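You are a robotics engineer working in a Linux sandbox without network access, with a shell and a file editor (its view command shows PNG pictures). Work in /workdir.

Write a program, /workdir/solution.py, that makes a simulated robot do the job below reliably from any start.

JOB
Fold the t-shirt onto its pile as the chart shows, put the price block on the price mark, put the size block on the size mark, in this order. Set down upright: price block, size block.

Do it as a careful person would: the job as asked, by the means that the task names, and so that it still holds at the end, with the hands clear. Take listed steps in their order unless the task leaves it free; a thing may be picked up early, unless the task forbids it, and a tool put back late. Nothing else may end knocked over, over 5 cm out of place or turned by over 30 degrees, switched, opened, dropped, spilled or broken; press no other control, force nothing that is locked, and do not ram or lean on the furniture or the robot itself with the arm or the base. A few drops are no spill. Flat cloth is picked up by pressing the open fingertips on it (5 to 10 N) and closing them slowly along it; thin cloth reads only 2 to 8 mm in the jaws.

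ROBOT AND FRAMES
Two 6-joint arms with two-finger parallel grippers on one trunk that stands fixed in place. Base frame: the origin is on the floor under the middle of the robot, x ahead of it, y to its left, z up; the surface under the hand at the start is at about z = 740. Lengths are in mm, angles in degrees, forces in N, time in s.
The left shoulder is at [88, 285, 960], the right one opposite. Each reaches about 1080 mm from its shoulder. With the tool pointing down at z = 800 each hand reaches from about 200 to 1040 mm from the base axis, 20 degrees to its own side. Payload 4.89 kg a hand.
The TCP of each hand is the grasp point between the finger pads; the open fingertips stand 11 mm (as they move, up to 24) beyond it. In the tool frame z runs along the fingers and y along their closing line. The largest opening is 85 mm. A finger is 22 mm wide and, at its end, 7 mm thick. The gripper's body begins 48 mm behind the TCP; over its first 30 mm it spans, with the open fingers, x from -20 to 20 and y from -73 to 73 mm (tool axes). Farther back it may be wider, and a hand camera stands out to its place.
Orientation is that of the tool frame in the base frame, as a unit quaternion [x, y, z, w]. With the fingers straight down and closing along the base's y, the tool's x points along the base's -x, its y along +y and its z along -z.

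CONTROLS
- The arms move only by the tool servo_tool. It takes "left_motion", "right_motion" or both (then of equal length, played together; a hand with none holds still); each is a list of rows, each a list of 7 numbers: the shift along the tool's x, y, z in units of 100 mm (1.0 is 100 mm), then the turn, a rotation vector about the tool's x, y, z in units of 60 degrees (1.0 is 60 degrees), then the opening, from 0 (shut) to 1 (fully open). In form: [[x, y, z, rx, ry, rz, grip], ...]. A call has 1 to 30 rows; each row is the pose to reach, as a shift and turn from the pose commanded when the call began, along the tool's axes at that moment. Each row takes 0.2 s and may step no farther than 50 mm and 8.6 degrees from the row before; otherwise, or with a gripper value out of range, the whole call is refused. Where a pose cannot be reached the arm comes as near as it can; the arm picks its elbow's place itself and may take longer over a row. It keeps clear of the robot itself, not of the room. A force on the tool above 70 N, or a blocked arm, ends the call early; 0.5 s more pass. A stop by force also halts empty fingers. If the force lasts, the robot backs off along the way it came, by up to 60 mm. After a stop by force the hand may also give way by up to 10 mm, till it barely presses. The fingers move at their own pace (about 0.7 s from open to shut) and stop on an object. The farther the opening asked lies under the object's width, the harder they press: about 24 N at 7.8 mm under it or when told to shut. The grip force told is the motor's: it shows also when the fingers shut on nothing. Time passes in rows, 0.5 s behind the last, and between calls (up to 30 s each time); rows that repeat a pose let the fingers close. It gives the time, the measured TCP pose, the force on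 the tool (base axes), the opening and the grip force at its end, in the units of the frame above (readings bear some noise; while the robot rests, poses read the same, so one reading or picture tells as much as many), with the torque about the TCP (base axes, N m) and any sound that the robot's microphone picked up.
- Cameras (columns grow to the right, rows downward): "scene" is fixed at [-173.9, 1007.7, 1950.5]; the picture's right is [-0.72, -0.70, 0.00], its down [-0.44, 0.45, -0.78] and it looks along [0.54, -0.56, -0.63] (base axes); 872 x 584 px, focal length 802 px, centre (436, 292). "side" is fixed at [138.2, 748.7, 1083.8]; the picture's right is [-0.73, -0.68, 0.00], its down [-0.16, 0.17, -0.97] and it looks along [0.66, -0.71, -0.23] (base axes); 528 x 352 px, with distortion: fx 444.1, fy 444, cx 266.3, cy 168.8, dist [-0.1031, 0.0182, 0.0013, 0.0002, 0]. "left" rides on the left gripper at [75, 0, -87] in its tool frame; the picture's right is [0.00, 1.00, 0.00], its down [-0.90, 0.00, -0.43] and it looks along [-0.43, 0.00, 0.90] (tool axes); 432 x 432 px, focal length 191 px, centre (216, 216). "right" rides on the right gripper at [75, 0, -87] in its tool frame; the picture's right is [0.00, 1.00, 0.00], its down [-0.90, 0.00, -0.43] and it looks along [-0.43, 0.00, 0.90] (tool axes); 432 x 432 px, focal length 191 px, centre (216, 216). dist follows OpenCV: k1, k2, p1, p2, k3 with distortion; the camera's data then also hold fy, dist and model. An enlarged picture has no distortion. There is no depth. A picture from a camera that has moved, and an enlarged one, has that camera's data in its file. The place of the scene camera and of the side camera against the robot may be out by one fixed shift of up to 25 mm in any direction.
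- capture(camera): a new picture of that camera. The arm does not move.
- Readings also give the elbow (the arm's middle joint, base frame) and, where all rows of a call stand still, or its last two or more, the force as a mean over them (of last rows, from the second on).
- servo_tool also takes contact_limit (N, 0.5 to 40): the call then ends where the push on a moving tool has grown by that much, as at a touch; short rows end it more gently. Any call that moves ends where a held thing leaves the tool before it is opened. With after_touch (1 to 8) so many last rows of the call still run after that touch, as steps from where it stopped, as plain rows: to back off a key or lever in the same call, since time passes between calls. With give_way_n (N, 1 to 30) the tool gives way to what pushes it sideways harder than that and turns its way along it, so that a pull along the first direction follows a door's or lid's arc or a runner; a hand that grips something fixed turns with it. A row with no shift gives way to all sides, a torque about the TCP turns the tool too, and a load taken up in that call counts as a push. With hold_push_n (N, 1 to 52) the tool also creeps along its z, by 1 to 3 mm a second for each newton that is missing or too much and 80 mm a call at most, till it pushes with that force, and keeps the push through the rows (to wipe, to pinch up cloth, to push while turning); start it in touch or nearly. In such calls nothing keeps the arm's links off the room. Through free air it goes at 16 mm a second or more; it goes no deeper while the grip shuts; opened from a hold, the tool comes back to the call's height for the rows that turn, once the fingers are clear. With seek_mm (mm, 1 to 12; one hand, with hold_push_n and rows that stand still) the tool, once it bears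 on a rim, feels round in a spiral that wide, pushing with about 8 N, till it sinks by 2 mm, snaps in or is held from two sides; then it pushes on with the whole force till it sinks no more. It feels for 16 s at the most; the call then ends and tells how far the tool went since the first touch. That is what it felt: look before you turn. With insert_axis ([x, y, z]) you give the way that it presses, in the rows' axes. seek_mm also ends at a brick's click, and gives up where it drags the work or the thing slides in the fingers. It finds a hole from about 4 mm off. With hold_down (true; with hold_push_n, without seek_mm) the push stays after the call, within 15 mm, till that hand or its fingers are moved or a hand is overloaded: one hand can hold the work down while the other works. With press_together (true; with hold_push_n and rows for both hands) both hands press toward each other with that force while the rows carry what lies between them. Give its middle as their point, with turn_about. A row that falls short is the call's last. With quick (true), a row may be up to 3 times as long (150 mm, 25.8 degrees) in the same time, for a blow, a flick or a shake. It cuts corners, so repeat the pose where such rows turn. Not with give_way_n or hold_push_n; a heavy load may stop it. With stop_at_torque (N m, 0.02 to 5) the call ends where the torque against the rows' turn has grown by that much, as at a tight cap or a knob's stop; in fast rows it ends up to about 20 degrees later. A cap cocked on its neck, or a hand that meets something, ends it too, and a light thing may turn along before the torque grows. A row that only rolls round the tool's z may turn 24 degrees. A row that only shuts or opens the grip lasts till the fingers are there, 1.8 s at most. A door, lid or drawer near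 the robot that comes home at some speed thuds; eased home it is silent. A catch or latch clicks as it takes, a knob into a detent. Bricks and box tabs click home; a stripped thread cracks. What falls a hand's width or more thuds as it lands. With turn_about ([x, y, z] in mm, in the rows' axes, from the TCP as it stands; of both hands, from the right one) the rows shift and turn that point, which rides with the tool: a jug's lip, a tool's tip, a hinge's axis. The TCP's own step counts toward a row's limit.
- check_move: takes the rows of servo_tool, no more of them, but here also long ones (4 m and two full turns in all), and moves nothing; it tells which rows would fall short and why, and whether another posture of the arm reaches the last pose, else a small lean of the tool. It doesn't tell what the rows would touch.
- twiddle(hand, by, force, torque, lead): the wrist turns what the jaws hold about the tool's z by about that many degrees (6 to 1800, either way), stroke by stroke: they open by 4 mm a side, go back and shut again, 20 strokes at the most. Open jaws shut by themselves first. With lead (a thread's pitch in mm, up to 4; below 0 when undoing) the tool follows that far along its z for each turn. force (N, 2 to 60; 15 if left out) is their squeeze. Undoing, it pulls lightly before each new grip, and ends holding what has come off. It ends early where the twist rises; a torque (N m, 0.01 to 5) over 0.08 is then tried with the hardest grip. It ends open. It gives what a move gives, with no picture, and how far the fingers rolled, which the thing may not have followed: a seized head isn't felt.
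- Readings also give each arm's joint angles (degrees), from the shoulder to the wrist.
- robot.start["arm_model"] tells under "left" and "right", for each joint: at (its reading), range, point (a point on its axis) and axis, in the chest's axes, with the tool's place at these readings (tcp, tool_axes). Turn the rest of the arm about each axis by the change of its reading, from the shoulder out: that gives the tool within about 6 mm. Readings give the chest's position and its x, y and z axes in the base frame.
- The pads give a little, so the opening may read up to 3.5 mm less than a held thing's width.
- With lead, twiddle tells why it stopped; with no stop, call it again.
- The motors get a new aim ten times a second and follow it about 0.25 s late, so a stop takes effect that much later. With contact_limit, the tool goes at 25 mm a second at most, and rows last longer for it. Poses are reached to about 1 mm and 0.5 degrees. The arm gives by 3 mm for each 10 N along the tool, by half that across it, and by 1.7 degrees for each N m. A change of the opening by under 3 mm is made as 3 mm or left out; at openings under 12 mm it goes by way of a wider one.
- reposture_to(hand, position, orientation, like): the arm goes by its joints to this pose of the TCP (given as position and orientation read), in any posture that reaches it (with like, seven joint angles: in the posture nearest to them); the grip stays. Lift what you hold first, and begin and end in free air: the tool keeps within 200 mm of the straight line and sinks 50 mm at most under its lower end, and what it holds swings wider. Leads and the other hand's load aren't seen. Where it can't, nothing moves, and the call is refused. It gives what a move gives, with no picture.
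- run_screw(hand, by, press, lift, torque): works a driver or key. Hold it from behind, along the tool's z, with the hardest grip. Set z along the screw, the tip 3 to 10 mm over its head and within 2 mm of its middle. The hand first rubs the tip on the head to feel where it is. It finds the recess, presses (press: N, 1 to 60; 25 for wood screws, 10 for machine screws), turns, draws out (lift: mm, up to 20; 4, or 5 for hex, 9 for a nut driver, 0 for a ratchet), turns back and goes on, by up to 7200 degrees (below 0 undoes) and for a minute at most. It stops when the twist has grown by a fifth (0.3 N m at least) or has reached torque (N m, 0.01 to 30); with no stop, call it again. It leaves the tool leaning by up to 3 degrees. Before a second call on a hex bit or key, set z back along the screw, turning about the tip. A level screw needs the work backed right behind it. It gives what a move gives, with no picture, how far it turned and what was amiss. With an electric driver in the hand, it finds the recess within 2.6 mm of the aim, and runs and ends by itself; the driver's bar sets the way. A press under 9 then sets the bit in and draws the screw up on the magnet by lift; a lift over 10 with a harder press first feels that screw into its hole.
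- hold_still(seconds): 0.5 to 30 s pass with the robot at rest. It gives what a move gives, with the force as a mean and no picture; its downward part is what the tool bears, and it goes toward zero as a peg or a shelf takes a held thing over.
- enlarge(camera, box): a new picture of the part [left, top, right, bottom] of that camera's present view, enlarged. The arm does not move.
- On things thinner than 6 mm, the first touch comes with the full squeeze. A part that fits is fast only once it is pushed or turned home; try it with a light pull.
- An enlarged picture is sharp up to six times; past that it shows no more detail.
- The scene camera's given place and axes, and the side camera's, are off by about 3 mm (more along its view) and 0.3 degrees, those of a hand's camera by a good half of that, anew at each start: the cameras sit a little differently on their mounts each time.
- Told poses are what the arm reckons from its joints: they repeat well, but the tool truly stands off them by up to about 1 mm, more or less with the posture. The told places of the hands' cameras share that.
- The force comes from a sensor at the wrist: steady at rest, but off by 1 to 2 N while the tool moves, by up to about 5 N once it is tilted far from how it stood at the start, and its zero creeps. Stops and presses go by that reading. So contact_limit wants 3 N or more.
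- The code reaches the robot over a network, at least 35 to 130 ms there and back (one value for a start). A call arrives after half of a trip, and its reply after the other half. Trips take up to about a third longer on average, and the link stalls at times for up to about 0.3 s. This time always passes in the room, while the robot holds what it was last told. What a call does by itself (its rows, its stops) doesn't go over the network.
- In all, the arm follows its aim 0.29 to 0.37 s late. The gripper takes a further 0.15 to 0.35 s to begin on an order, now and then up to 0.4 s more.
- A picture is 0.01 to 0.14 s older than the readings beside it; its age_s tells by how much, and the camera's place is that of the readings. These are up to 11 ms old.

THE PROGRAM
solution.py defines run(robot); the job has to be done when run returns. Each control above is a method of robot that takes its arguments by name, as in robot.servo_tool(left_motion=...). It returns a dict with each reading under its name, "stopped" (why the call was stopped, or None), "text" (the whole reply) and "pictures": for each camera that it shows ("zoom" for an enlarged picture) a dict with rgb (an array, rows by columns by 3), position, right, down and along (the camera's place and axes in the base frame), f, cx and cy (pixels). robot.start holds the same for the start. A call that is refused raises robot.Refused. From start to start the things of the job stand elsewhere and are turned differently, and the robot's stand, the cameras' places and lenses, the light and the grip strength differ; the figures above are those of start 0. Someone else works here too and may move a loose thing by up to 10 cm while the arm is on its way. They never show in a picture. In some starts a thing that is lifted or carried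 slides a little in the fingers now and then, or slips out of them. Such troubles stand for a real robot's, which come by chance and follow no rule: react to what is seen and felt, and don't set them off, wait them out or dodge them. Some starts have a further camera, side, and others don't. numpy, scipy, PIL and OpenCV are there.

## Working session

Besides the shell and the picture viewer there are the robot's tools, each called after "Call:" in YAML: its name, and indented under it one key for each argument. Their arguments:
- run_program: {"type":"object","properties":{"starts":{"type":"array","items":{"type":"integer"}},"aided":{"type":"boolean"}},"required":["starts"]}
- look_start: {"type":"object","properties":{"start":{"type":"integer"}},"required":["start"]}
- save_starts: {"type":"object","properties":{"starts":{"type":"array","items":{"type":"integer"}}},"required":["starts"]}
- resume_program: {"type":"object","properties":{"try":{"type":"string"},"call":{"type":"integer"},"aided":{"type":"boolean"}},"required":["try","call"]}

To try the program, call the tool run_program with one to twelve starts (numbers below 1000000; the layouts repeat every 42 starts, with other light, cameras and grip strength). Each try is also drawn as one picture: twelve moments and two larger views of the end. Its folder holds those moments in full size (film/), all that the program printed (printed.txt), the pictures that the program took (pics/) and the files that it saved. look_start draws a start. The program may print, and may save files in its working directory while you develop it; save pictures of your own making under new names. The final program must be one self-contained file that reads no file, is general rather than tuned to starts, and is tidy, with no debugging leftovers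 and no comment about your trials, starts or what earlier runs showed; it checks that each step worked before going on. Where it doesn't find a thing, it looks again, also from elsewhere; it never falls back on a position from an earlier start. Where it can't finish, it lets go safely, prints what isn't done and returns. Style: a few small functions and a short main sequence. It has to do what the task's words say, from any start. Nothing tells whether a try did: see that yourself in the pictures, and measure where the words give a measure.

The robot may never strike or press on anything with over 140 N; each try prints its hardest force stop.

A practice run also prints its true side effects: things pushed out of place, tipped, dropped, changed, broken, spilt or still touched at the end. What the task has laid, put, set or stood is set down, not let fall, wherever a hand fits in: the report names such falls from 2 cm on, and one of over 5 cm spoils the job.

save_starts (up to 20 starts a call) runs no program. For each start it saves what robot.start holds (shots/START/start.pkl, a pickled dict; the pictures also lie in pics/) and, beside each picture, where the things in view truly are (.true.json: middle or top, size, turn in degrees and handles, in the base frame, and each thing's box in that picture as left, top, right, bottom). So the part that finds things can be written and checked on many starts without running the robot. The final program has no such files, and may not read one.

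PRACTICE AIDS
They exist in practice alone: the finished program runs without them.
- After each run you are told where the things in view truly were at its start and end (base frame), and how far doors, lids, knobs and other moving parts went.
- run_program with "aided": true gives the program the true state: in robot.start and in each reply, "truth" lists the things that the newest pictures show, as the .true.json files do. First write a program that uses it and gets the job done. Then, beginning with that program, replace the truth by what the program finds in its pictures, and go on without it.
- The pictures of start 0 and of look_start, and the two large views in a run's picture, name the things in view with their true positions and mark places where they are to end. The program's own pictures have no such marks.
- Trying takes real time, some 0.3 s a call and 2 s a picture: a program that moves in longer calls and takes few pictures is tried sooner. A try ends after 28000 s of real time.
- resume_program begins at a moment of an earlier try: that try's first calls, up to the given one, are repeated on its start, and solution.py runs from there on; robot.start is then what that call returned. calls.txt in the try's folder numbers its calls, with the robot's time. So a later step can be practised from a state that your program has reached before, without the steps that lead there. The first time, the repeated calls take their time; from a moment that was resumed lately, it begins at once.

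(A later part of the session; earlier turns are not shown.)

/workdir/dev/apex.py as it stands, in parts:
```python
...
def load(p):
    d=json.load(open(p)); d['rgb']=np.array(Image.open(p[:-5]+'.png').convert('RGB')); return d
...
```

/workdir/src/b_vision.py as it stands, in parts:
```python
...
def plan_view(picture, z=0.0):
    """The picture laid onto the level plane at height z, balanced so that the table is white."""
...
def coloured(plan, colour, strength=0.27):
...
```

Call:
run_program:
  starts: [420,422,424,425,428,429,430,433,437,439,441,445]
  aided: true

```text
start 420: the program ran to its end; ended at 249 s after 140 calls; force stops 0; side effects: none; picture: runs/054_start420/film.png
truly, at the start (base frame, mm): orange t-shirt middle [866.0, -223.0, 742.0], its own corners (two of the hem, then the upper outer ends) [[636.0, -393.0, 742.0], [633.0, -60.0, 742.0], [978.0, 30.0, 743.0], [984.0, -474.0, 743.0]], the middle of its top edge [1069.0, -221.0, 742.0], 100% lying open; price block middle [665.0, 371.0, 757.0], turned 94.0 degrees; price mark top [647.0, 240.0, 740.0], turned -90.0 degrees; size block middle [803.0, 378.0, 757.0], turned 112.0 degrees; size mark top [647.0, 145.0, 740.0], turned -90.0 degrees; folded orange t-shirt middle [790.0, 176.0, 792.0], turned -79.0 degrees; folded orange t-shirt middle [801.0, 182.0, 771.0], turned -78.0 degrees; folded orange t-shirt middle [795.0, 186.0, 750.0], turned -80.0 degrees
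truly, at the end (base frame, mm): orange t-shirt middle [775.0, 181.0, 813.0], its own corners (two of the hem, then the upper outer ends) [[885.0, 227.0, 811.0], [895.0, 161.0, 813.0], [771.0, 228.0, 816.0], [796.0, 131.0, 812.0]], the middle of its top edge [873.0, 200.0, 811.0], 28% lying open; price block middle [646.0, 241.0, 757.0], turned 89.0 degrees; price mark top [647.0, 240.0, 740.0], turned -90.0 degrees; size block middle [644.0, 147.0, 757.0], turned 90.0 degrees; size mark top [647.0, 145.0, 740.0], turned -90.0 degrees; folded orange t-shirt middle [790.0, 176.0, 792.0], turned -79.0 degrees; folded orange t-shirt middle [801.0, 182.0, 771.0], turned -78.0 degrees; folded orange t-shirt middle [795.0, 186.0, 750.0], turned -80.0 degrees; basket tray middle [545.0, -945.0, 978.0], turned 179.0 degrees

start 422: the program ran to its end; ended at 238 s after 132 calls; force stops 0; side effects: none; picture: runs/054_start422/film.png
truly, at the start (base frame, mm): orange t-shirt middle [867.0, -300.0, 742.0], its own corners (two of the hem, then the upper outer ends) [[634.0, -465.0, 742.0], [637.0, -132.0, 742.0], [984.0, -49.0, 743.0], [980.0, -554.0, 743.0]], the middle of its top edge [1070.0, -302.0, 742.0], 100% lying open; price block middle [702.0, 196.0, 757.0], turned -77.0 degrees; price mark top [647.0, 140.0, 740.0], turned -90.0 degrees; size block middle [765.0, 307.0, 757.0], turned 42.0 degrees; size mark top [647.0, 45.0, 740.0], turned -90.0 degrees; folded orange t-shirt middle [878.0, 70.0, 792.0], turned -89.0 degrees; folded orange t-shirt middle [891.0, 70.0, 771.0], turned -88.0 degrees; folded orange t-shirt middle [882.0, 73.0, 750.0], turned -91.0 degrees
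truly, at the end (base frame, mm): orange t-shirt middle [874.0, 71.0, 814.0], its own corners (two of the hem, then the upper outer ends) [[985.0, 103.0, 814.0], [985.0, 48.0, 814.0], [876.0, 136.0, 816.0], [899.0, 11.0, 813.0]], the middle of its top edge [975.0, 73.0, 808.0], 26% lying open; price block middle [645.0, 141.0, 757.0], turned -90.0 degrees; price mark top [647.0, 140.0, 740.0], turned -90.0 degrees; size block middle [645.0, 46.0, 757.0], turned 90.0 degrees; size mark top [647.0, 45.0, 740.0], turned -90.0 degrees; folded orange t-shirt middle [878.0, 70.0, 792.0], turned -89.0 degrees; folded orange t-shirt middle [891.0, 70.0, 771.0], turned -88.0 degrees; folded orange t-shirt middle [882.0, 73.0, 750.0], turned -91.0 degrees

start 424: the program ran to its end; ended at 244 s after 133 calls; force stops 0; side effects: none; picture: runs/054_start424/film.png
truly, at the start (base frame, mm): orange t-shirt middle [897.0, -301.0, 742.0], its own corners (two of the hem, then the upper outer ends) [[667.0, -471.0, 742.0], [663.0, -138.0, 742.0], [1009.0, -48.0, 743.0], [1014.0, -552.0, 742.0]], the middle of its top edge [1100.0, -299.0, 742.0], 100% lying open; price block middle [694.0, 253.0, 757.0], turned 39.0 degrees; price mark top [697.0, 190.0, 740.0], turned -90.0 degrees; size block middle [800.0, 339.0, 757.0], turned -26.0 degrees; size mark top [697.0, 95.0, 740.0], turned -90.0 degrees; folded orange t-shirt middle [880.0, 131.0, 792.0], turned -86.0 degrees; folded orange t-shirt middle [892.0, 134.0, 771.0], turned -85.0 degrees; folded orange t-shirt middle [886.0, 137.0, 750.0], turned -88.0 degrees
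truly, at the end (base frame, mm): orange t-shirt middle [875.0, 129.0, 814.0], its own corners (two of the hem, then the upper outer ends) [[976.0, 165.0, 813.0], [987.0, 104.0, 814.0], [883.0, 177.0, 815.0], [908.0, 81.0, 811.0]], the middle of its top edge [981.0, 135.0, 810.0], 26% lying open; price block middle [698.0, 191.0, 757.0], turned 90.0 degrees; price mark top [697.0, 190.0, 740.0], turned -90.0 degrees; size block middle [697.0, 93.0, 757.0], turned -90.0 degrees; size mark top [697.0, 95.0, 740.0], turned -90.0 degrees; folded orange t-shirt middle [880.0, 131.0, 792.0], turned -86.0 degrees; folded orange t-shirt middle [892.0, 134.0, 771.0], turned -85.0 degrees; folded orange t-shirt middle [886.0, 137.0, 750.0], turned -88.0 degrees

start 425: the program ran to its end; ended at 256 s after 140 calls; force stops 0; side effects: none; picture: runs/054_start425/film.png
truly, at the start (base frame, mm): orange t-shirt middle [856.0, -284.0, 742.0], its own corners (two of the hem, then the upper outer ends) [[629.0, -457.0, 742.0], [620.0, -124.0, 742.0], [964.0, -29.0, 742.0], [977.0, -533.0, 743.0]], the middle of its top edge [1059.0, -279.0, 742.0], 100% lying open; price block middle [878.0, 340.0, 757.0], turned 94.0 degrees; price mark top [647.0, 190.0, 740.0], turned -90.0 degrees; size block middle [618.0, 264.0, 757.0], turned -87.0 degrees; size mark top [647.0, 95.0, 740.0], turned -90.0 degrees; folded orange t-shirt middle [806.0, 144.0, 792.0], turned -109.0 degrees; folded orange t-shirt middle [814.0, 137.0, 771.0], turned -108.0 degrees; folded orange t-shirt middle [809.0, 146.0, 750.0], turned -110.0 degrees
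truly, at the end (base frame, mm): orange t-shirt middle [806.0, 149.0, 814.0], its own corners (two of the hem, then the upper outer ends) [[917.0, 132.0, 815.0], [889.0, 79.0, 818.0], [833.0, 189.0, 815.0], [813.0, 90.0, 815.0]], the middle of its top edge [904.0, 112.0, 810.0], 27% lying open; price block middle [649.0, 190.0, 757.0], turned 90.0 degrees; price mark top [647.0, 190.0, 740.0], turned -90.0 degrees; size block middle [649.0, 96.0, 757.0], turned -90.0 degrees; size mark top [647.0, 95.0, 740.0], turned -90.0 degrees; folded orange t-shirt middle [806.0, 144.0, 792.0], turned -109.0 degrees; folded orange t-shirt middle [814.0, 137.0, 771.0], turned -108.0 degrees; folded orange t-shirt middle [809.0, 146.0, 750.0], turned -110.0 degrees

start 428: the program ran to its end; ended at 252 s after 131 calls; force stops 0; side effects: none; picture: runs/054_start428/film.png
truly, at the start (base frame, mm): orange t-shirt middle [850.0, -299.0, 742.0], its own corners (two of the hem, then the upper outer ends) [[618.0, -465.0, 742.0], [619.0, -132.0, 742.0], [966.0, -48.0, 743.0], [963.0, -552.0, 743.0]], the middle of its top edge [1053.0, -301.0, 742.0], 100% lying open; price block middle [784.0, 301.0, 757.0], turned -2.0 degrees; price mark top [647.0, 190.0, 740.0], turned -90.0 degrees; size block middle [871.0, 307.0, 757.0], turned 172.0 degrees; size mark top [647.0, 95.0, 740.0], turned -90.0 degrees; folded orange t-shirt middle [801.0, 129.0, 792.0], turned -64.0 degrees; folded orange t-shirt middle [811.0, 127.0, 771.0], turned -63.0 degrees; folded orange t-shirt middle [803.0, 130.0, 750.0], turned -66.0 degrees
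truly, at the end (base frame, mm): orange t-shirt middle [799.0, 126.0, 814.0], its own corners (two of the hem, then the upper outer ends) [[876.0, 216.0, 814.0], [917.0, 138.0, 813.0], [783.0, 166.0, 820.0], [844.0, 94.0, 812.0]], the middle of its top edge [893.0, 176.0, 810.0], 28% lying open; price block middle [651.0, 191.0, 757.0], turned -64.0 degrees; price mark top [647.0, 190.0, 740.0], turned -90.0 degrees; size block middle [648.0, 95.0, 757.0], turned -90.0 degrees; size mark top [647.0, 95.0, 740.0], turned -90.0 degrees; folded orange t-shirt middle [801.0, 129.0, 792.0], turned -64.0 degrees; folded orange t-shirt middle [811.0, 127.0, 771.0], turned -63.0 degrees; folded orange t-shirt middle [803.0, 130.0, 750.0], turned -66.0 degrees

start 429: the program ran to its end; ended at 243 s after 133 calls; force stops 0; side effects: none; picture: runs/054_start429/film.png
truly, at the start (base frame, mm): orange t-shirt middle [848.0, -278.0, 742.0], its own corners (two of the hem, then the upper outer ends) [[612.0, -439.0, 742.0], [621.0, -106.0, 742.0], [969.0, -29.0, 743.0], [957.0, -534.0, 743.0]], the middle of its top edge [1051.0, -284.0, 742.0], 100% lying open; price block middle [643.0, 261.0, 757.0], turned -13.0 degrees; price mark top [647.0, 190.0, 740.0], turned -90.0 degrees; size block middle [786.0, 299.0, 757.0], turned -68.0 degrees; size mark top [647.0, 95.0, 740.0], turned -90.0 degrees
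truly, at the end (base frame, mm): orange t-shirt middle [883.0, 121.0, 813.0], its own corners (two of the hem, then the upper outer ends) [[999.0, 175.0, 816.0], [1003.0, 94.0, 814.0], [880.0, 168.0, 815.0], [903.0, 69.0, 811.0]], the middle of its top edge [982.0, 134.0, 808.0], 28% lying open; price block middle [650.0, 191.0, 757.0], turned -90.0 degrees; price mark top [647.0, 190.0, 740.0], turned -90.0 degrees; size block middle [649.0, 94.0, 757.0], turned -90.0 degrees; size mark top [647.0, 95.0, 740.0], turned -90.0 degrees; folded orange t-shirt middle [892.0, 118.0, 792.0], turned -83.0 degrees; folded orange t-shirt middle [904.0, 123.0, 771.0], turned -81.0 degrees; folded orange t-shirt middle [897.0, 127.0, 750.0], turned -84.0 degrees

start 430: the program ran to its end; ended at 251 s after 131 calls; force stops 0; side effects: none; picture: runs/054_start430/film.png
truly, at the start (base frame, mm): orange t-shirt middle [841.0, -305.0, 742.0], its own corners (two of the hem, then the upper outer ends) [[622.0, -488.0, 742.0], [598.0, -156.0, 742.0], [937.0, -45.0, 743.0], [974.0, -548.0, 743.0]], the middle of its top edge [1043.0, -290.0, 742.0], 100% lying open; price block middle [643.0, 336.0, 757.0], turned 76.0 degrees; price mark top [647.0, 190.0, 740.0], turned -90.0 degrees; size block middle [837.0, 351.0, 757.0], turned 108.0 degrees; size mark top [647.0, 95.0, 740.0], turned -90.0 degrees; folded orange t-shirt middle [761.0, 161.0, 792.0], turned -93.0 degrees; folded orange t-shirt middle [772.0, 157.0, 771.0], turned -92.0 degrees; folded orange t-shirt middle [765.0, 160.0, 750.0], turned -95.0 degrees
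truly, at the end (base frame, mm): orange t-shirt middle [757.0, 161.0, 813.0], its own corners (two of the hem, then the upper outer ends) [[871.0, 195.0, 813.0], [870.0, 116.0, 813.0], [764.0, 205.0, 815.0], [763.0, 111.0, 811.0]], the middle of its top edge [859.0, 160.0, 808.0], 28% lying open; price block middle [640.0, 192.0, 757.0], turned 87.0 degrees; price mark top [647.0, 190.0, 740.0], turned -90.0 degrees; size block middle [634.0, 97.0, 757.0], turned 90.0 degrees; size mark top [647.0, 95.0, 740.0], turned -90.0 degrees; folded orange t-shirt middle [767.0, 159.0, 792.0], turned -92.0 degrees; folded orange t-shirt middle [778.0, 156.0, 771.0], turned -90.0 degrees; folded orange t-shirt middle [771.0, 160.0, 750.0], turned -93.0 degrees

start 433: the program ran to its end; ended at 240 s after 132 calls; force stops 0; side effects: none; picture: runs/054_start433/film.png
truly, at the start (base frame, mm): orange t-shirt middle [846.0, -417.0, 742.0], its own corners (two of the hem, then the upper outer ends) [[606.0, -571.0, 742.0], [623.0, -238.0, 742.0], [974.0, -171.0, 743.0], [947.0, -675.0, 743.0]], the middle of its top edge [1048.0, -427.0, 742.0], 100% lying open; price block middle [787.0, 254.0, 757.0], turned 83.0 degrees; price mark top [647.0, 90.0, 740.0], turned -90.0 degrees; size block middle [718.0, 252.0, 757.0], turned -154.0 degrees; size mark top [647.0, -5.0, 740.0], turned -90.0 degrees; folded orange t-shirt middle [856.0, 72.0, 792.0], turned -113.0 degrees; folded orange t-shirt middle [863.0, 68.0, 771.0], turned -111.0 degrees; folded orange t-shirt middle [859.0, 77.0, 750.0], turned -114.0 degrees
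truly, at the end (base frame, mm): orange t-shirt middle [842.0, 84.0, 815.0], its own corners (two of the hem, then the upper outer ends) [[951.0, 54.0, 818.0], [926.0, 7.0, 816.0], [865.0, 109.0, 819.0], [824.0, 36.0, 813.0]], the middle of its top edge [939.0, 51.0, 809.0], 27% lying open; price block middle [649.0, 92.0, 757.0], turned 90.0 degrees; price mark top [647.0, 90.0, 740.0], turned -90.0 degrees; size block middle [648.0, -4.0, 757.0], turned -90.0 degrees; size mark top [647.0, -5.0, 740.0], turned -90.0 degrees; folded orange t-shirt middle [856.0, 72.0, 792.0], turned -113.0 degrees; folded orange t-shirt middle [863.0, 68.0, 771.0], turned -111.0 degrees; folded orange t-shirt middle [859.0, 77.0, 750.0], turned -114.0 degrees

start 437: the program ran to its end; ended at 260 s after 142 calls; force stops 0; side effects: tee pile was pushed out of place; picture: runs/054_start437/film.png
truly, at the start (base frame, mm): orange t-shirt middle [850.0, -286.0, 742.0], its own corners (two of the hem, then the upper outer ends) [[619.0, -454.0, 742.0], [618.0, -121.0, 742.0], [964.0, -34.0, 743.0], [966.0, -538.0, 743.0]], the middle of its top edge [1053.0, -286.0, 742.0], 100% lying open; price block middle [642.0, 363.0, 757.0], turned 136.0 degrees; price mark top [647.0, 190.0, 740.0], turned -90.0 degrees; size block middle [828.0, 333.0, 757.0], turned 49.0 degrees; size mark top [647.0, 95.0, 740.0], turned -90.0 degrees; folded orange t-shirt middle [766.0, 144.0, 792.0], turned -68.0 degrees; folded orange t-shirt middle [777.0, 143.0, 771.0], turned -67.0 degrees; folded orange t-shirt middle [769.0, 147.0, 750.0], turned -69.0 degrees
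truly, at the end (base frame, mm): orange t-shirt middle [810.0, 124.0, 814.0], its own corners (two of the hem, then the upper outer ends) [[866.0, 222.0, 812.0], [910.0, 167.0, 812.0], [785.0, 165.0, 815.0], [858.0, 97.0, 811.0]], the middle of its top edge [885.0, 198.0, 810.0], 28% lying open; price block middle [643.0, 204.0, 757.0], turned 19.0 degrees; price mark top [647.0, 190.0, 740.0], turned -90.0 degrees; size block middle [613.0, 94.0, 757.0], turned 128.0 degrees; size mark top [647.0, 95.0, 740.0], turned -90.0 degrees; folded orange t-shirt middle [818.0, 129.0, 792.0], turned -46.0 degrees; folded orange t-shirt middle [825.0, 132.0, 771.0], turned -45.0 degrees; folded orange t-shirt middle [818.0, 131.0, 750.0], turned -48.0 degrees

start 439: the program ran to its end; ended at 252 s after 133 calls; force stops 0; side effects: none; picture: runs/054_start439/film.png
truly, at the start (base frame, mm): orange t-shirt middle [900.0, -289.0, 742.0], its own corners (two of the hem, then the upper outer ends) [[660.0, -442.0, 742.0], [678.0, -110.0, 742.0], [1028.0, -43.0, 743.0], [1001.0, -547.0, 743.0]], the middle of its top edge [1102.0, -300.0, 742.0], 100% lying open; price block middle [778.0, 309.0, 757.0], turned 155.0 degrees; price mark top [697.0, 190.0, 740.0], turned -90.0 degrees; size block middle [945.0, 307.0, 757.0], turned 119.0 degrees; size mark top [697.0, 95.0, 740.0], turned -90.0 degrees
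truly, at the end (base frame, mm): orange t-shirt middle [797.0, 106.0, 813.0], its own corners (two of the hem, then the upper outer ends) [[902.0, 142.0, 813.0], [907.0, 71.0, 812.0], [802.0, 148.0, 815.0], [819.0, 49.0, 812.0]], the middle of its top edge [901.0, 113.0, 809.0], 27% lying open; price block middle [679.0, 193.0, 757.0], turned -91.0 degrees; price mark top [697.0, 190.0, 740.0], turned -90.0 degrees; size block middle [680.0, 93.0, 757.0], turned 91.0 degrees; size mark top [697.0, 95.0, 740.0], turned -90.0 degrees; folded orange t-shirt middle [808.0, 109.0, 792.0], turned -89.0 degrees; folded orange t-shirt middle [821.0, 108.0, 771.0], turned -88.0 degrees; folded orange t-shirt middle [813.0, 112.0, 750.0], turned -90.0 degrees

start 441: the program ran to its end; ended at 252 s after 132 calls; force stops 0; side effects: none; picture: runs/054_start441/film.png
truly, at the start (base frame, mm): orange t-shirt middle [867.0, -327.0, 742.0], its own corners (two of the hem, then the upper outer ends) [[635.0, -494.0, 742.0], [635.0, -161.0, 742.0], [982.0, -75.0, 743.0], [982.0, -580.0, 743.0]], the middle of its top edge [1070.0, -327.0, 742.0], 100% lying open; price block middle [823.0, 294.0, 757.0], turned -172.0 degrees; price mark top [647.0, 190.0, 740.0], turned -90.0 degrees; size block middle [727.0, 322.0, 757.0], turned 132.0 degrees; size mark top [647.0, 95.0, 740.0], turned -90.0 degrees; folded orange t-shirt middle [763.0, 127.0, 792.0], turned -104.0 degrees; folded orange t-shirt middle [772.0, 117.0, 771.0], turned -103.0 degrees; folded orange t-shirt middle [767.0, 126.0, 750.0], turned -106.0 degrees
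truly, at the end (base frame, mm): orange t-shirt middle [754.0, 130.0, 813.0], its own corners (two of the hem, then the upper outer ends) [[867.0, 134.0, 813.0], [855.0, 69.0, 813.0], [765.0, 177.0, 815.0], [752.0, 84.0, 812.0]], the middle of its top edge [854.0, 109.0, 808.0], 28% lying open; price block middle [647.0, 191.0, 757.0], turned -104.0 degrees; price mark top [647.0, 190.0, 740.0], turned -90.0 degrees; size block middle [627.0, 101.0, 757.0], turned 77.0 degrees; size mark top [647.0, 95.0, 740.0], turned -90.0 degrees; folded orange t-shirt middle [764.0, 127.0, 792.0], turned -104.0 degrees; folded orange t-shirt middle [772.0, 117.0, 771.0], turned -103.0 degrees; folded orange t-shirt middle [767.0, 125.0, 750.0], turned -105.0 degrees

start 445: the program ran to its end; ended at 258 s after 142 calls; force stops 0; side effects: none; picture: runs/054_start445/film.png
truly, at the start (base frame, mm): orange t-shirt middle [837.0, -364.0, 742.0], its own corners (two of the hem, then the upper outer ends) [[618.0, -547.0, 742.0], [594.0, -215.0, 742.0], [933.0, -104.0, 743.0], [970.0, -607.0, 743.0]], the middle of its top edge [1039.0, -349.0, 742.0], 100% lying open; price block middle [643.0, 263.0, 757.0], turned -48.0 degrees; price mark top [647.0, 90.0, 740.0], turned -90.0 degrees; size block middle [732.0, 178.0, 757.0], turned 91.0 degrees; size mark top [647.0, -5.0, 740.0], turned -90.0 degrees; folded orange t-shirt middle [796.0, 1.0, 792.0], turned -87.0 degrees; folded orange t-shirt middle [809.0, 3.0, 771.0], turned -86.0 degrees; folded orange t-shirt middle [802.0, 6.0, 750.0], turned -88.0 degrees
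truly, at the end (base frame, mm): orange t-shirt middle [790.0, -2.0, 813.0], its own corners (two of the hem, then the upper outer ends) [[897.0, 36.0, 814.0], [905.0, -32.0, 814.0], [790.0, 42.0, 815.0], [812.0, -56.0, 812.0]], the middle of its top edge [894.0, 9.0, 809.0], 28% lying open; price block middle [647.0, 90.0, 757.0], turned -91.0 degrees; price mark top [647.0, 90.0, 740.0], turned -90.0 degrees; size block middle [648.0, -4.0, 757.0], turned 93.0 degrees; size mark top [647.0, -5.0, 740.0], turned -90.0 degrees; folded orange t-shirt middle [799.0, 1.0, 792.0], turned -88.0 degrees; folded orange t-shirt middle [812.0, 2.0, 771.0], turned -87.0 degrees; folded orange t-shirt middle [805.0, 5.0, 750.0], turned -90.0 degrees
```

```bash
cd /workdir/runs/054_start437; ls . pics | head -100; grep -v '   truth' log.txt | tail -75 | cut -c1-220; cat printed.txt
```

```text
.:
calls.txt
film
film.png
log.txt
pics
printed.txt
scan_102_pile.pkl
solution.py

pics:
000_left.json
000_left.png
000_right.json
000_right.png
000_scene.json
000_scene.png
000_side.json
000_side.png
003_left.json
003_left.png
006_left.json
006_left.png
009_right.json
009_right.png
019_right.json
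019_right.png
031_right.json
031_right.png
032_zoom.json
032_zoom.png
042_right.json
042_right.png
054_right.json
054_right.png
055_zoom.json
055_zoom.png
056_right.json
056_right.png
065_right.json
065_right.png
066_zoom.json
066_zoom.png
075_right.json
075_right.png
081_right.json
081_right.png
083_right.json
083_right.png
084_zoom.json
084_zoom.png
092_right.json
092_right.png
093_zoom.json
093_zoom.png
096_left.json
096_left.png
119_left.json
119_left.png
121_zoom.json
121_zoom.png
123_zoom.json
123_zoom.png
126_zoom.json
126_zoom.png
128_zoom.json
128_zoom.png
130_left.json
130_left.png
132_left.json
132_left.png
143_left.json
143_left.png
145_left.json
145_left.png
147_left.json
147_left.png
159_left.json
159_left.png
161_left.json
161_left.png
163_left.json
163_left.png
173_left.json
173_left.png
[89] make_way<pat_down t=173 | l [851 144 903] e[-1.1  0.7 -0.8] F[-0.6 -0.8  0. ] w85.2 f0.0 
[90] approach<pat_down t=174 | l [851 143 864] e[-0.8  0.3 -0.6] F[-0.5 -0.4 -0.4] w85.2 f0.0 
[91] pat_down<fold_shirt t=177 | l [852 143 824] e[0.  0.3 9.5] F[-0.4  0.1  1.7] w85.2 f0.0 stopped in row 10 (left hand): the force on the tool changed by as much as was asked; the commanded pose now lies on the row's 
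[92] pat_down<fold_shirt t=178 | l [851 143 892] e[-0.5 -0.2 -1.6] F[-0.5  0.  -0.6] w85.2 f0.3 
[93] make_way<look t=180 | l [ 809  168 1100] e[-0.3 -0.6 -0.2] F[ 0.1  0.3 -1. ] w85.2 f0.1 
[94] capture left
  pile fold end F(663,100,23.4)
[95] check_square<fold_shirt t=182 | l [655 261 958] e[ 0.1 -0.5  0.9] F[ 0.5 -1.   0.1] w85.2 f0.0 
[96] enlarge left
[97] make_way<check_square t=186 | l [ 781   69 1090] e[0.5 0.1 0. ] F[-0.4  0.2 -0.3] w85.2 f0.1 
[98] enlarge left
[99] make_way<check_square t=188 | l [ 711  144 1090] e[ 0.  -0.4  0.5] F[ 0.6 -0.1 -0.4] w85.2 f0.1 
[100] enlarge left
[101] make_way<check_square t=189 | l [ 781  218 1091] e[ 0.6 -0.7  1.2] F[ 0.1  0.2 -0.9] w85.2 f0.1 
[102] enlarge left
[103] make_way<look t=190 | l [ 775  292 1040] e[0.  0.5 0.3] F[0.  0.1 0.2] w85.2 f0.1 
[104] capture left
  > find_block F(639,367,136.7)
  > find_block F(829,334,48.9)
  > plan_grasp ((270 10) F(643,206,-336.6))
[105] approach<pick_up t=193 | l [636 364 863] e[-0.5 -0.1 -0.5] F[ 0.1 -0.1 -0.2] w85.2 f0.0 
[106] capture left
  > find_block F(641,362,136.3)
[107] approach<pick_up t=195 | l [639 360 809] e[0.5 0.2 0.1] F[-0.4  0.  -0.4] w77.3 f0.0 
[108] pick_up<set_block t=197 | l [639 360 774] e[ 0.5  0.3 -0.3] F[-0.2 -0.2 -0.2] w77.3 f0.0 
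[109] pick_up<set_block t=199 | l [639 360 774] e[ 0.4  0.3 -0.2] F[-0.3 -0.2  0. ] w55.2 f40.7 
[110] put_down<set_block t=205 | l [642 209 779] e[ 0.9  0.1 -1. ] F[ 0.1  0.6 -0.8] w55.2 f40.5 
[111] put_down<set_block t=207 | l [643 209 774] e[1.3 0.2 1.7] F[-0.5  0.3  4.9] w55.2 f41.1 
[112] put_down<set_block t=208 | l [643 209 774] e[1.3 0.2 1.8] F[0.7 0.  0. ] w66.7 f0.0 
[113] put_down<set_block t=210 | l [642 210 890] e[-0.9  0.2 -3.2] F[ 0.4 -0.1 -0.8] w66.7 f0.1 
[114] make_way<look t=212 | l [ 634  206 1041] e[ 0.5 -0.4  1.3] F[-0.3  0.  -0.9] w82.8 f0.1 
[115] capture left
  > find_block F(644,206,26.6)
  > stands_at True
[116] make_way<look t=214 | l [ 776  290 1041] e[ 0.5 -0.5  0.6] F[-0.2 -0.2 -0.6] w82.8 f0.1 
[117] capture left
  > find_block F(829,334,49.1)
  > find_block F(660,210,78.4)
  > plan_grasp ((270 10) F(645,95,-246.6))
[118] approach<pick_up t=217 | l [827 336 865] e[ 1.1 -0.7  1. ] F[ 0.3 -0.4  0.1] w82.8 f0.1 
[119] capture left
  > find_block F(827,335,49.4)
[120] approach<pick_up t=218 | l [824 337 809] e[-0.4  0.1 -0.1] F[ 0.4 -0.4  0.3] w77.5 f0.1 
[121] pick_up<set_block t=220 | l [824 337 774] e[-0.4 -0.  -0.2] F[ 0.1 -0.4 -0.1] w77.5 f0.0 
[122] pick_up<set_block t=223 | l [824 337 774] e[-0.4  0.1 -0.1] F[ 0.1 -0.4  0. ] w54.7 f40.7 
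[123] put_down<set_block t=230 | l [599 154 780] e[-0.7 -0.4  0.4] F[-1.6 -0.2 -0.6] w54.7 f39.9 
[124] put_down<set_block t=232 | l [641  93 780] e[-0.4 -0.2  0.7] F[-1.7 -0.4 -1.1] w54.7 f41.0 
[125] put_down<set_block t=234 | l [642  93 774] e[-0.1 -0.6  2.2] F[-0.5  0.1  2.4] w54.7 f40.6 
[126] put_down<set_block t=235 | l [641  93 772] e[-0.6  0.  -1.8] F[-0.4 -0.3 -0.4] w66.0 f0.0 
[127] put_down<set_block t=236 | l [641  94 892] e[-0.1  0.8  0.2] F[-0.3 -0.4 -0.1] w66.0 f0.1 
[128] make_way<look t=238 | l [ 636   96 1040] e[0.5 0.5 0.2] F[-0.1  0.  -1. ] w85.2 f0.0 
[129] capture left
  > find_block F(649,98,114.4)
  > stands_at True
[130] make_way<look t=239 | l [ 633  207 1041] e[-0.3  0.8  0.6] F[-0.1  0.1 -0.9] w85.2 f0.0 
[131] capture left
  > find_block F(662,135,116.6)
  > stands_at False
  > find_block F(649,94,110.6)
  > plan_grasp ((270 30) F(643,206,-336.6))
[132] approach<pick_up t=242 | l [653 132 862] e[0.  0.9 0.3] F[-1.2 -1.  -0.3] w85.2 f0.0 
[133] capture left
  > find_block F(659,134,117.9)
[134] approach<pick_up t=243 | l [651 129 807] e[0.3 0.2 0.4] F[-1.  -1.  -0.1] w77.3 f0.0 
[135] pick_up<set_block t=245 | l [651 130 772] e[0.5 0.5 0.1] F[-1.1 -1.2 -0.2] w77.3 f0.2 
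[136] pick_up<set_block t=247 | l [651 129 772] e[0.3 0.2 0.9] F[-0.9 -0.6  2.5] w56.4 f40.6 
[137] put_down<set_block t=253 | l [639 216 778] e[-0.1  0.3  0.4] F[ 0.1 -0.5 -0.6] w56.4 f40.9 
[138] put_down<set_block t=255 | l [639 215 772] e[0.3 0.2 2.8] F[-0.8 -0.4  6.4] w56.4 f40.3 
[139] put_down<set_block t=256 | l [639 215 772] e[0.2 0.2 2.9] F[ 0.2 -0.1 -0.2] w67.9 f0.0 
[140] put_down<set_block t=258 | l [639 216 889] e[-0.3  0.4 -3.1] F[ 0.6 -0.2 -0.5] w67.9 f0.0 
[141] make_way<look t=260 | l [ 633  206 1040] e[-0.2 -0.2  0.5] F[-0.1 -0.3 -0.8] w83.3 f0.1 
[142] capture left
  > find_block F(643,205,19.7)
  > stands_at True
wall 952
```

View /workdir/runs/054_start437/film.png

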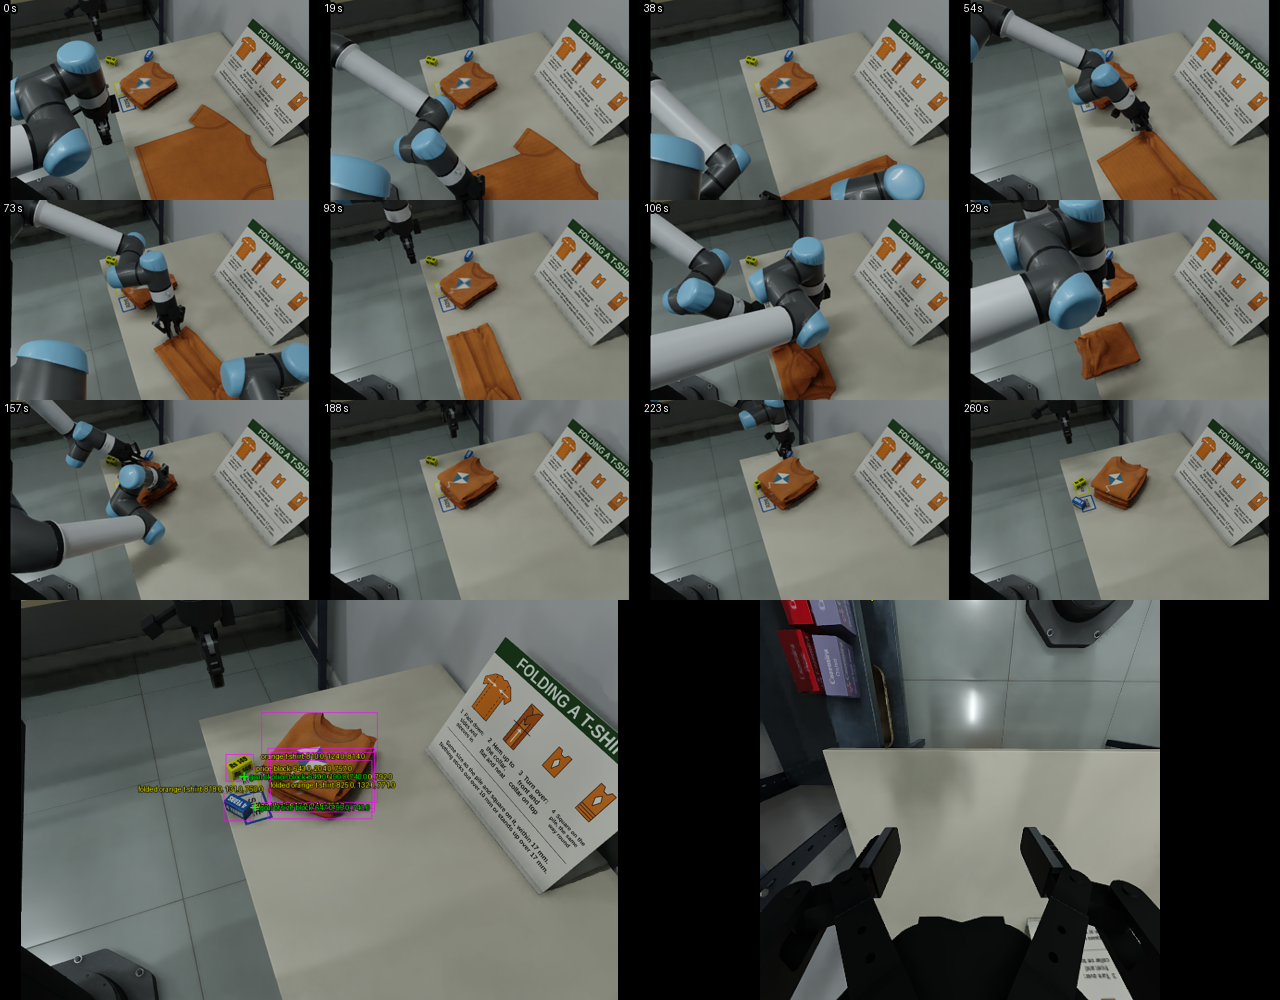

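```bash
cd /workdir/runs/054_start437; python3 - <<'E'
from PIL import Image
n=[130,143,145,147,159,161]
im=Image.new('RGB',(648*3,648*2))
for i,k in enumerate(n): im.paste(Image.open(f'pics/{k}_left.png').resize((648,648),Image.LANCZOS),(648*(i%3),648*(i//3)))
im.save('/workdir/dev/t.png')
E
python3 - <<'E'
import json,glob
for k in (143,145,147,159,161):
    d=json.load(open(f'/workdir/runs/054_start437/pics/{k}_left.json')); print(k,list(d.keys()),d.get('position'))
E
sed -n 112,135p calls.txt | cut -c1-200
```

```text
143 ['position', 'right', 'down', 'along', 'f', 'cx', 'cy', 'age_s'] [558.0, 206.0, 1128.1]
145 ['position', 'right', 'down', 'along', 'f', 'cx', 'cy', 'age_s'] [700.3, 291.5, 1127.3]
147 ['position', 'right', 'down', 'along', 'f', 'cx', 'cy', 'age_s'] [759.3, 394.0, 937.2]
159 ['position', 'right', 'down', 'along', 'f', 'cx', 'cy', 'age_s'] [560.5, 95.3, 1127.1]
161 ['position', 'right', 'down', 'along', 'f', 'cx', 'cy', 'age_s'] [557.7, 206.8, 1127.5]
112 208.3 s servo_tool
113 209.6 s servo_tool
114 212.1 s servo_tool
115 212.2 s capture
116 213.8 s servo_tool
117 213.9 s capture
118 216.6 s servo_tool
119 216.6 s capture
120 218.0 s servo_tool
121 220.1 s servo_tool
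122 222.6 s servo_tool
123 229.6 s servo_tool
124 231.9 s servo_tool
125 233.6 s servo_tool
126 234.9 s servo_tool
127 236.2 s servo_tool
128 237.7 s servo_tool
129 237.8 s capture
130 239.2 s servo_tool
131 239.2 s capture
132 241.6 s servo_tool
133 241.6 s capture
134 243.0 s servo_tool
135 245.1 s servo_tool
```

View /workdir/dev/t.png

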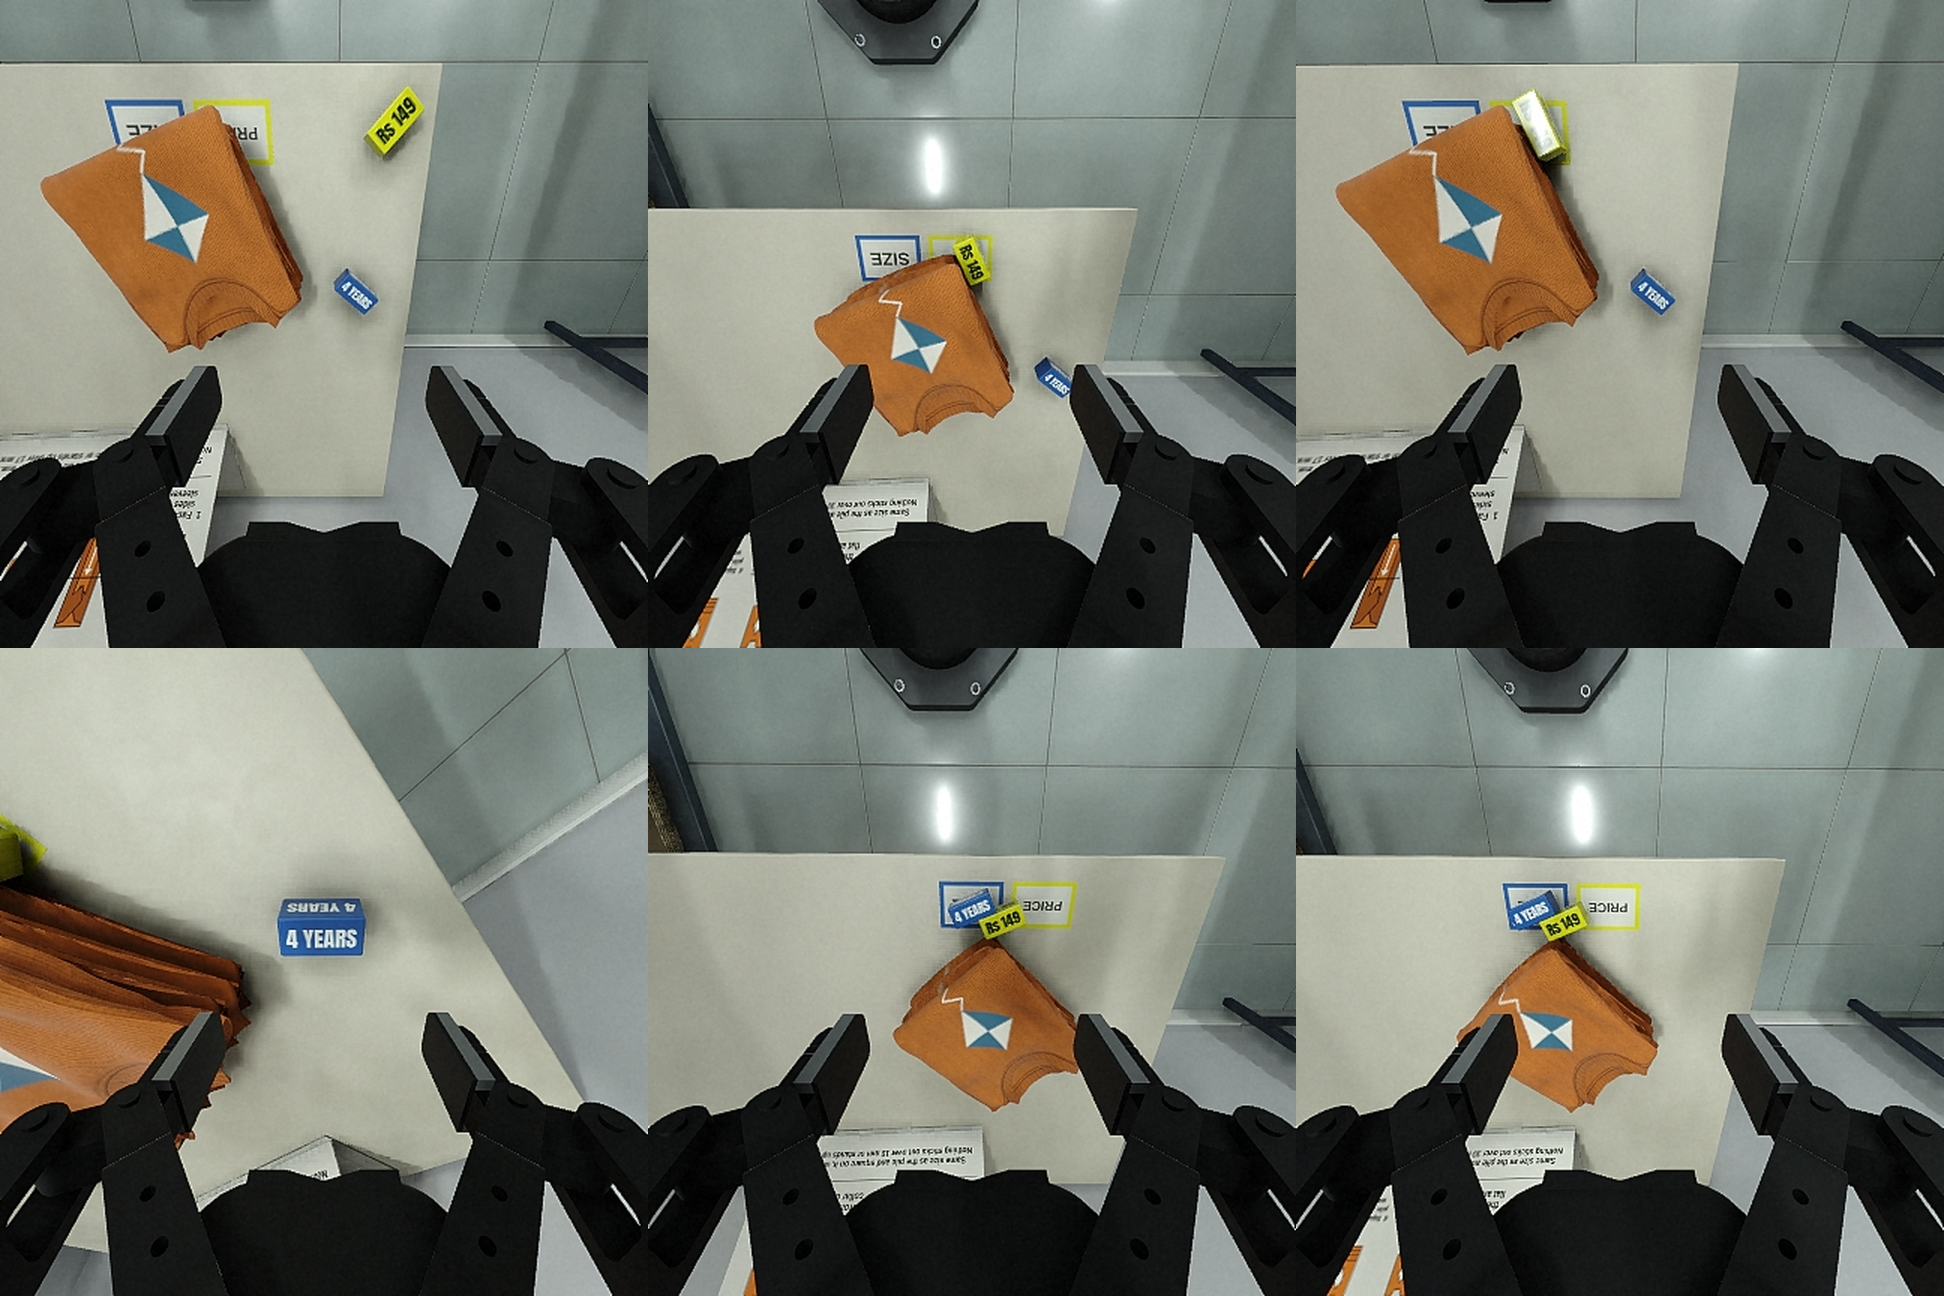

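```bash
cd /workdir/dev; cat > pl.py <<'E'
import glob,json,numpy as np
from PIL import Image
src=''.join(open(f).read() for f in sorted(glob.glob('/workdir/src/[a-f]_*.py')))
exec(src,globals())
def load(p):
    d=json.load(open(p[:-4]+'.json')); d['rgb']=np.array(Image.open(p).convert('RGB')); return d
E
python3 - <<'E'
from pl import *
p=load('/workdir/runs/054_start437/pics/145_left.png')
plan=plan_view(p); r,c=644-480,206+900
a=plan[r-60:r+60,c-60:c+60]
m=coloured(plan,'yellow',0.2)[r-60:r+60,c-60:c+60]
im=np.hstack([(a*170).clip(0,255),np.dstack([m*255]*3),np.dstack([(a.min(2)>1.12)*255]*3)]).astype(np.uint8)
Image.fromarray(im).resize((360*4,480),Image.NEAREST).save('t.png')
np.set_printoptions(precision=2,suppress=True,linewidth=200)
print(a[30:90:5,30:80:4].min(2)); print(a[30:90:5,30:80:4].max(2))
E
```

```text
[[1.07 1.29 1.39 1.36 1.46 1.55 1.54 0.81 0.61 0.53 0.53 0.54 0.57]
 [1.19 1.32 1.29 1.33 1.47 1.55 1.55 1.34 0.56 0.67 0.73 0.88 0.87]
 [0.97 1.34 1.32 1.38 1.48 1.55 1.55 1.55 0.93 0.72 0.82 0.97 1.04]
 [0.91 1.16 1.34 1.3  1.47 1.55 1.55 1.55 1.38 0.69 0.8  0.9  1.01]
 [0.76 0.78 1.19 1.33 1.5  1.55 1.55 1.55 1.54 0.91 0.74 0.84 0.96]
 [0.08 0.08 0.78 1.07 1.21 1.47 1.55 1.55 1.53 1.36 0.7  0.81 0.89]
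 [0.28 0.07 0.22 0.75 1.06 1.31 1.54 1.52 1.43 1.45 0.93 0.65 0.76]
 [0.28 0.08 0.04 0.4  0.79 1.12 1.45 1.49 1.38 1.38 1.23 0.59 0.62]
 [0.34 0.13 0.05 0.09 0.57 1.02 1.31 1.38 1.34 1.34 1.31 0.88 0.41]
 [0.31 0.2  0.14 0.04 0.32 0.89 1.2  1.37 1.39 1.05 0.48 0.15 0.13]
 [0.32 0.29 0.11 0.1  0.07 0.74 0.95 0.58 0.23 0.18 0.25 0.24 0.21]
 [0.31 0.3  0.16 0.15 0.07 0.07 0.16 0.2  0.2  0.09 0.06 0.18 0.2 ]]
[[1.39 1.46 1.44 1.44 1.6  1.7  1.59 1.14 0.98 1.01 1.05 1.1  1.15]
 [1.41 1.4  1.38 1.47 1.62 1.71 1.69 1.44 0.97 0.94 0.94 1.08 1.15]
 [1.13 1.45 1.37 1.49 1.61 1.7  1.7  1.63 1.19 0.89 0.85 1.02 1.1 ]
 [0.96 1.31 1.38 1.41 1.6  1.71 1.71 1.68 1.47 0.96 0.87 0.94 1.08]
 [0.85 0.95 1.35 1.4  1.53 1.68 1.7  1.69 1.58 1.2  0.97 0.87 1.04]
 [0.4  0.24 1.   1.2  1.27 1.61 1.7  1.7  1.6  1.49 1.01 0.9  0.96]
 [0.71 0.34 0.51 1.   1.16 1.42 1.69 1.67 1.53 1.52 1.25 0.89 0.88]
 [0.79 0.36 0.21 0.68 0.99 1.18 1.58 1.62 1.5  1.41 1.46 1.02 0.91]
 [0.91 0.5  0.24 0.27 0.86 1.09 1.43 1.52 1.46 1.37 1.47 1.31 0.96]
 [0.94 0.67 0.47 0.21 0.57 1.04 1.24 1.42 1.46 1.3  0.9  0.62 0.63]
 [1.   0.83 0.53 0.39 0.21 0.92 1.08 0.78 0.51 0.5  0.55 0.48 0.4 ]
 [1.02 0.91 0.63 0.57 0.31 0.22 0.32 0.38 0.35 0.21 0.18 0.31 0.42]]
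```

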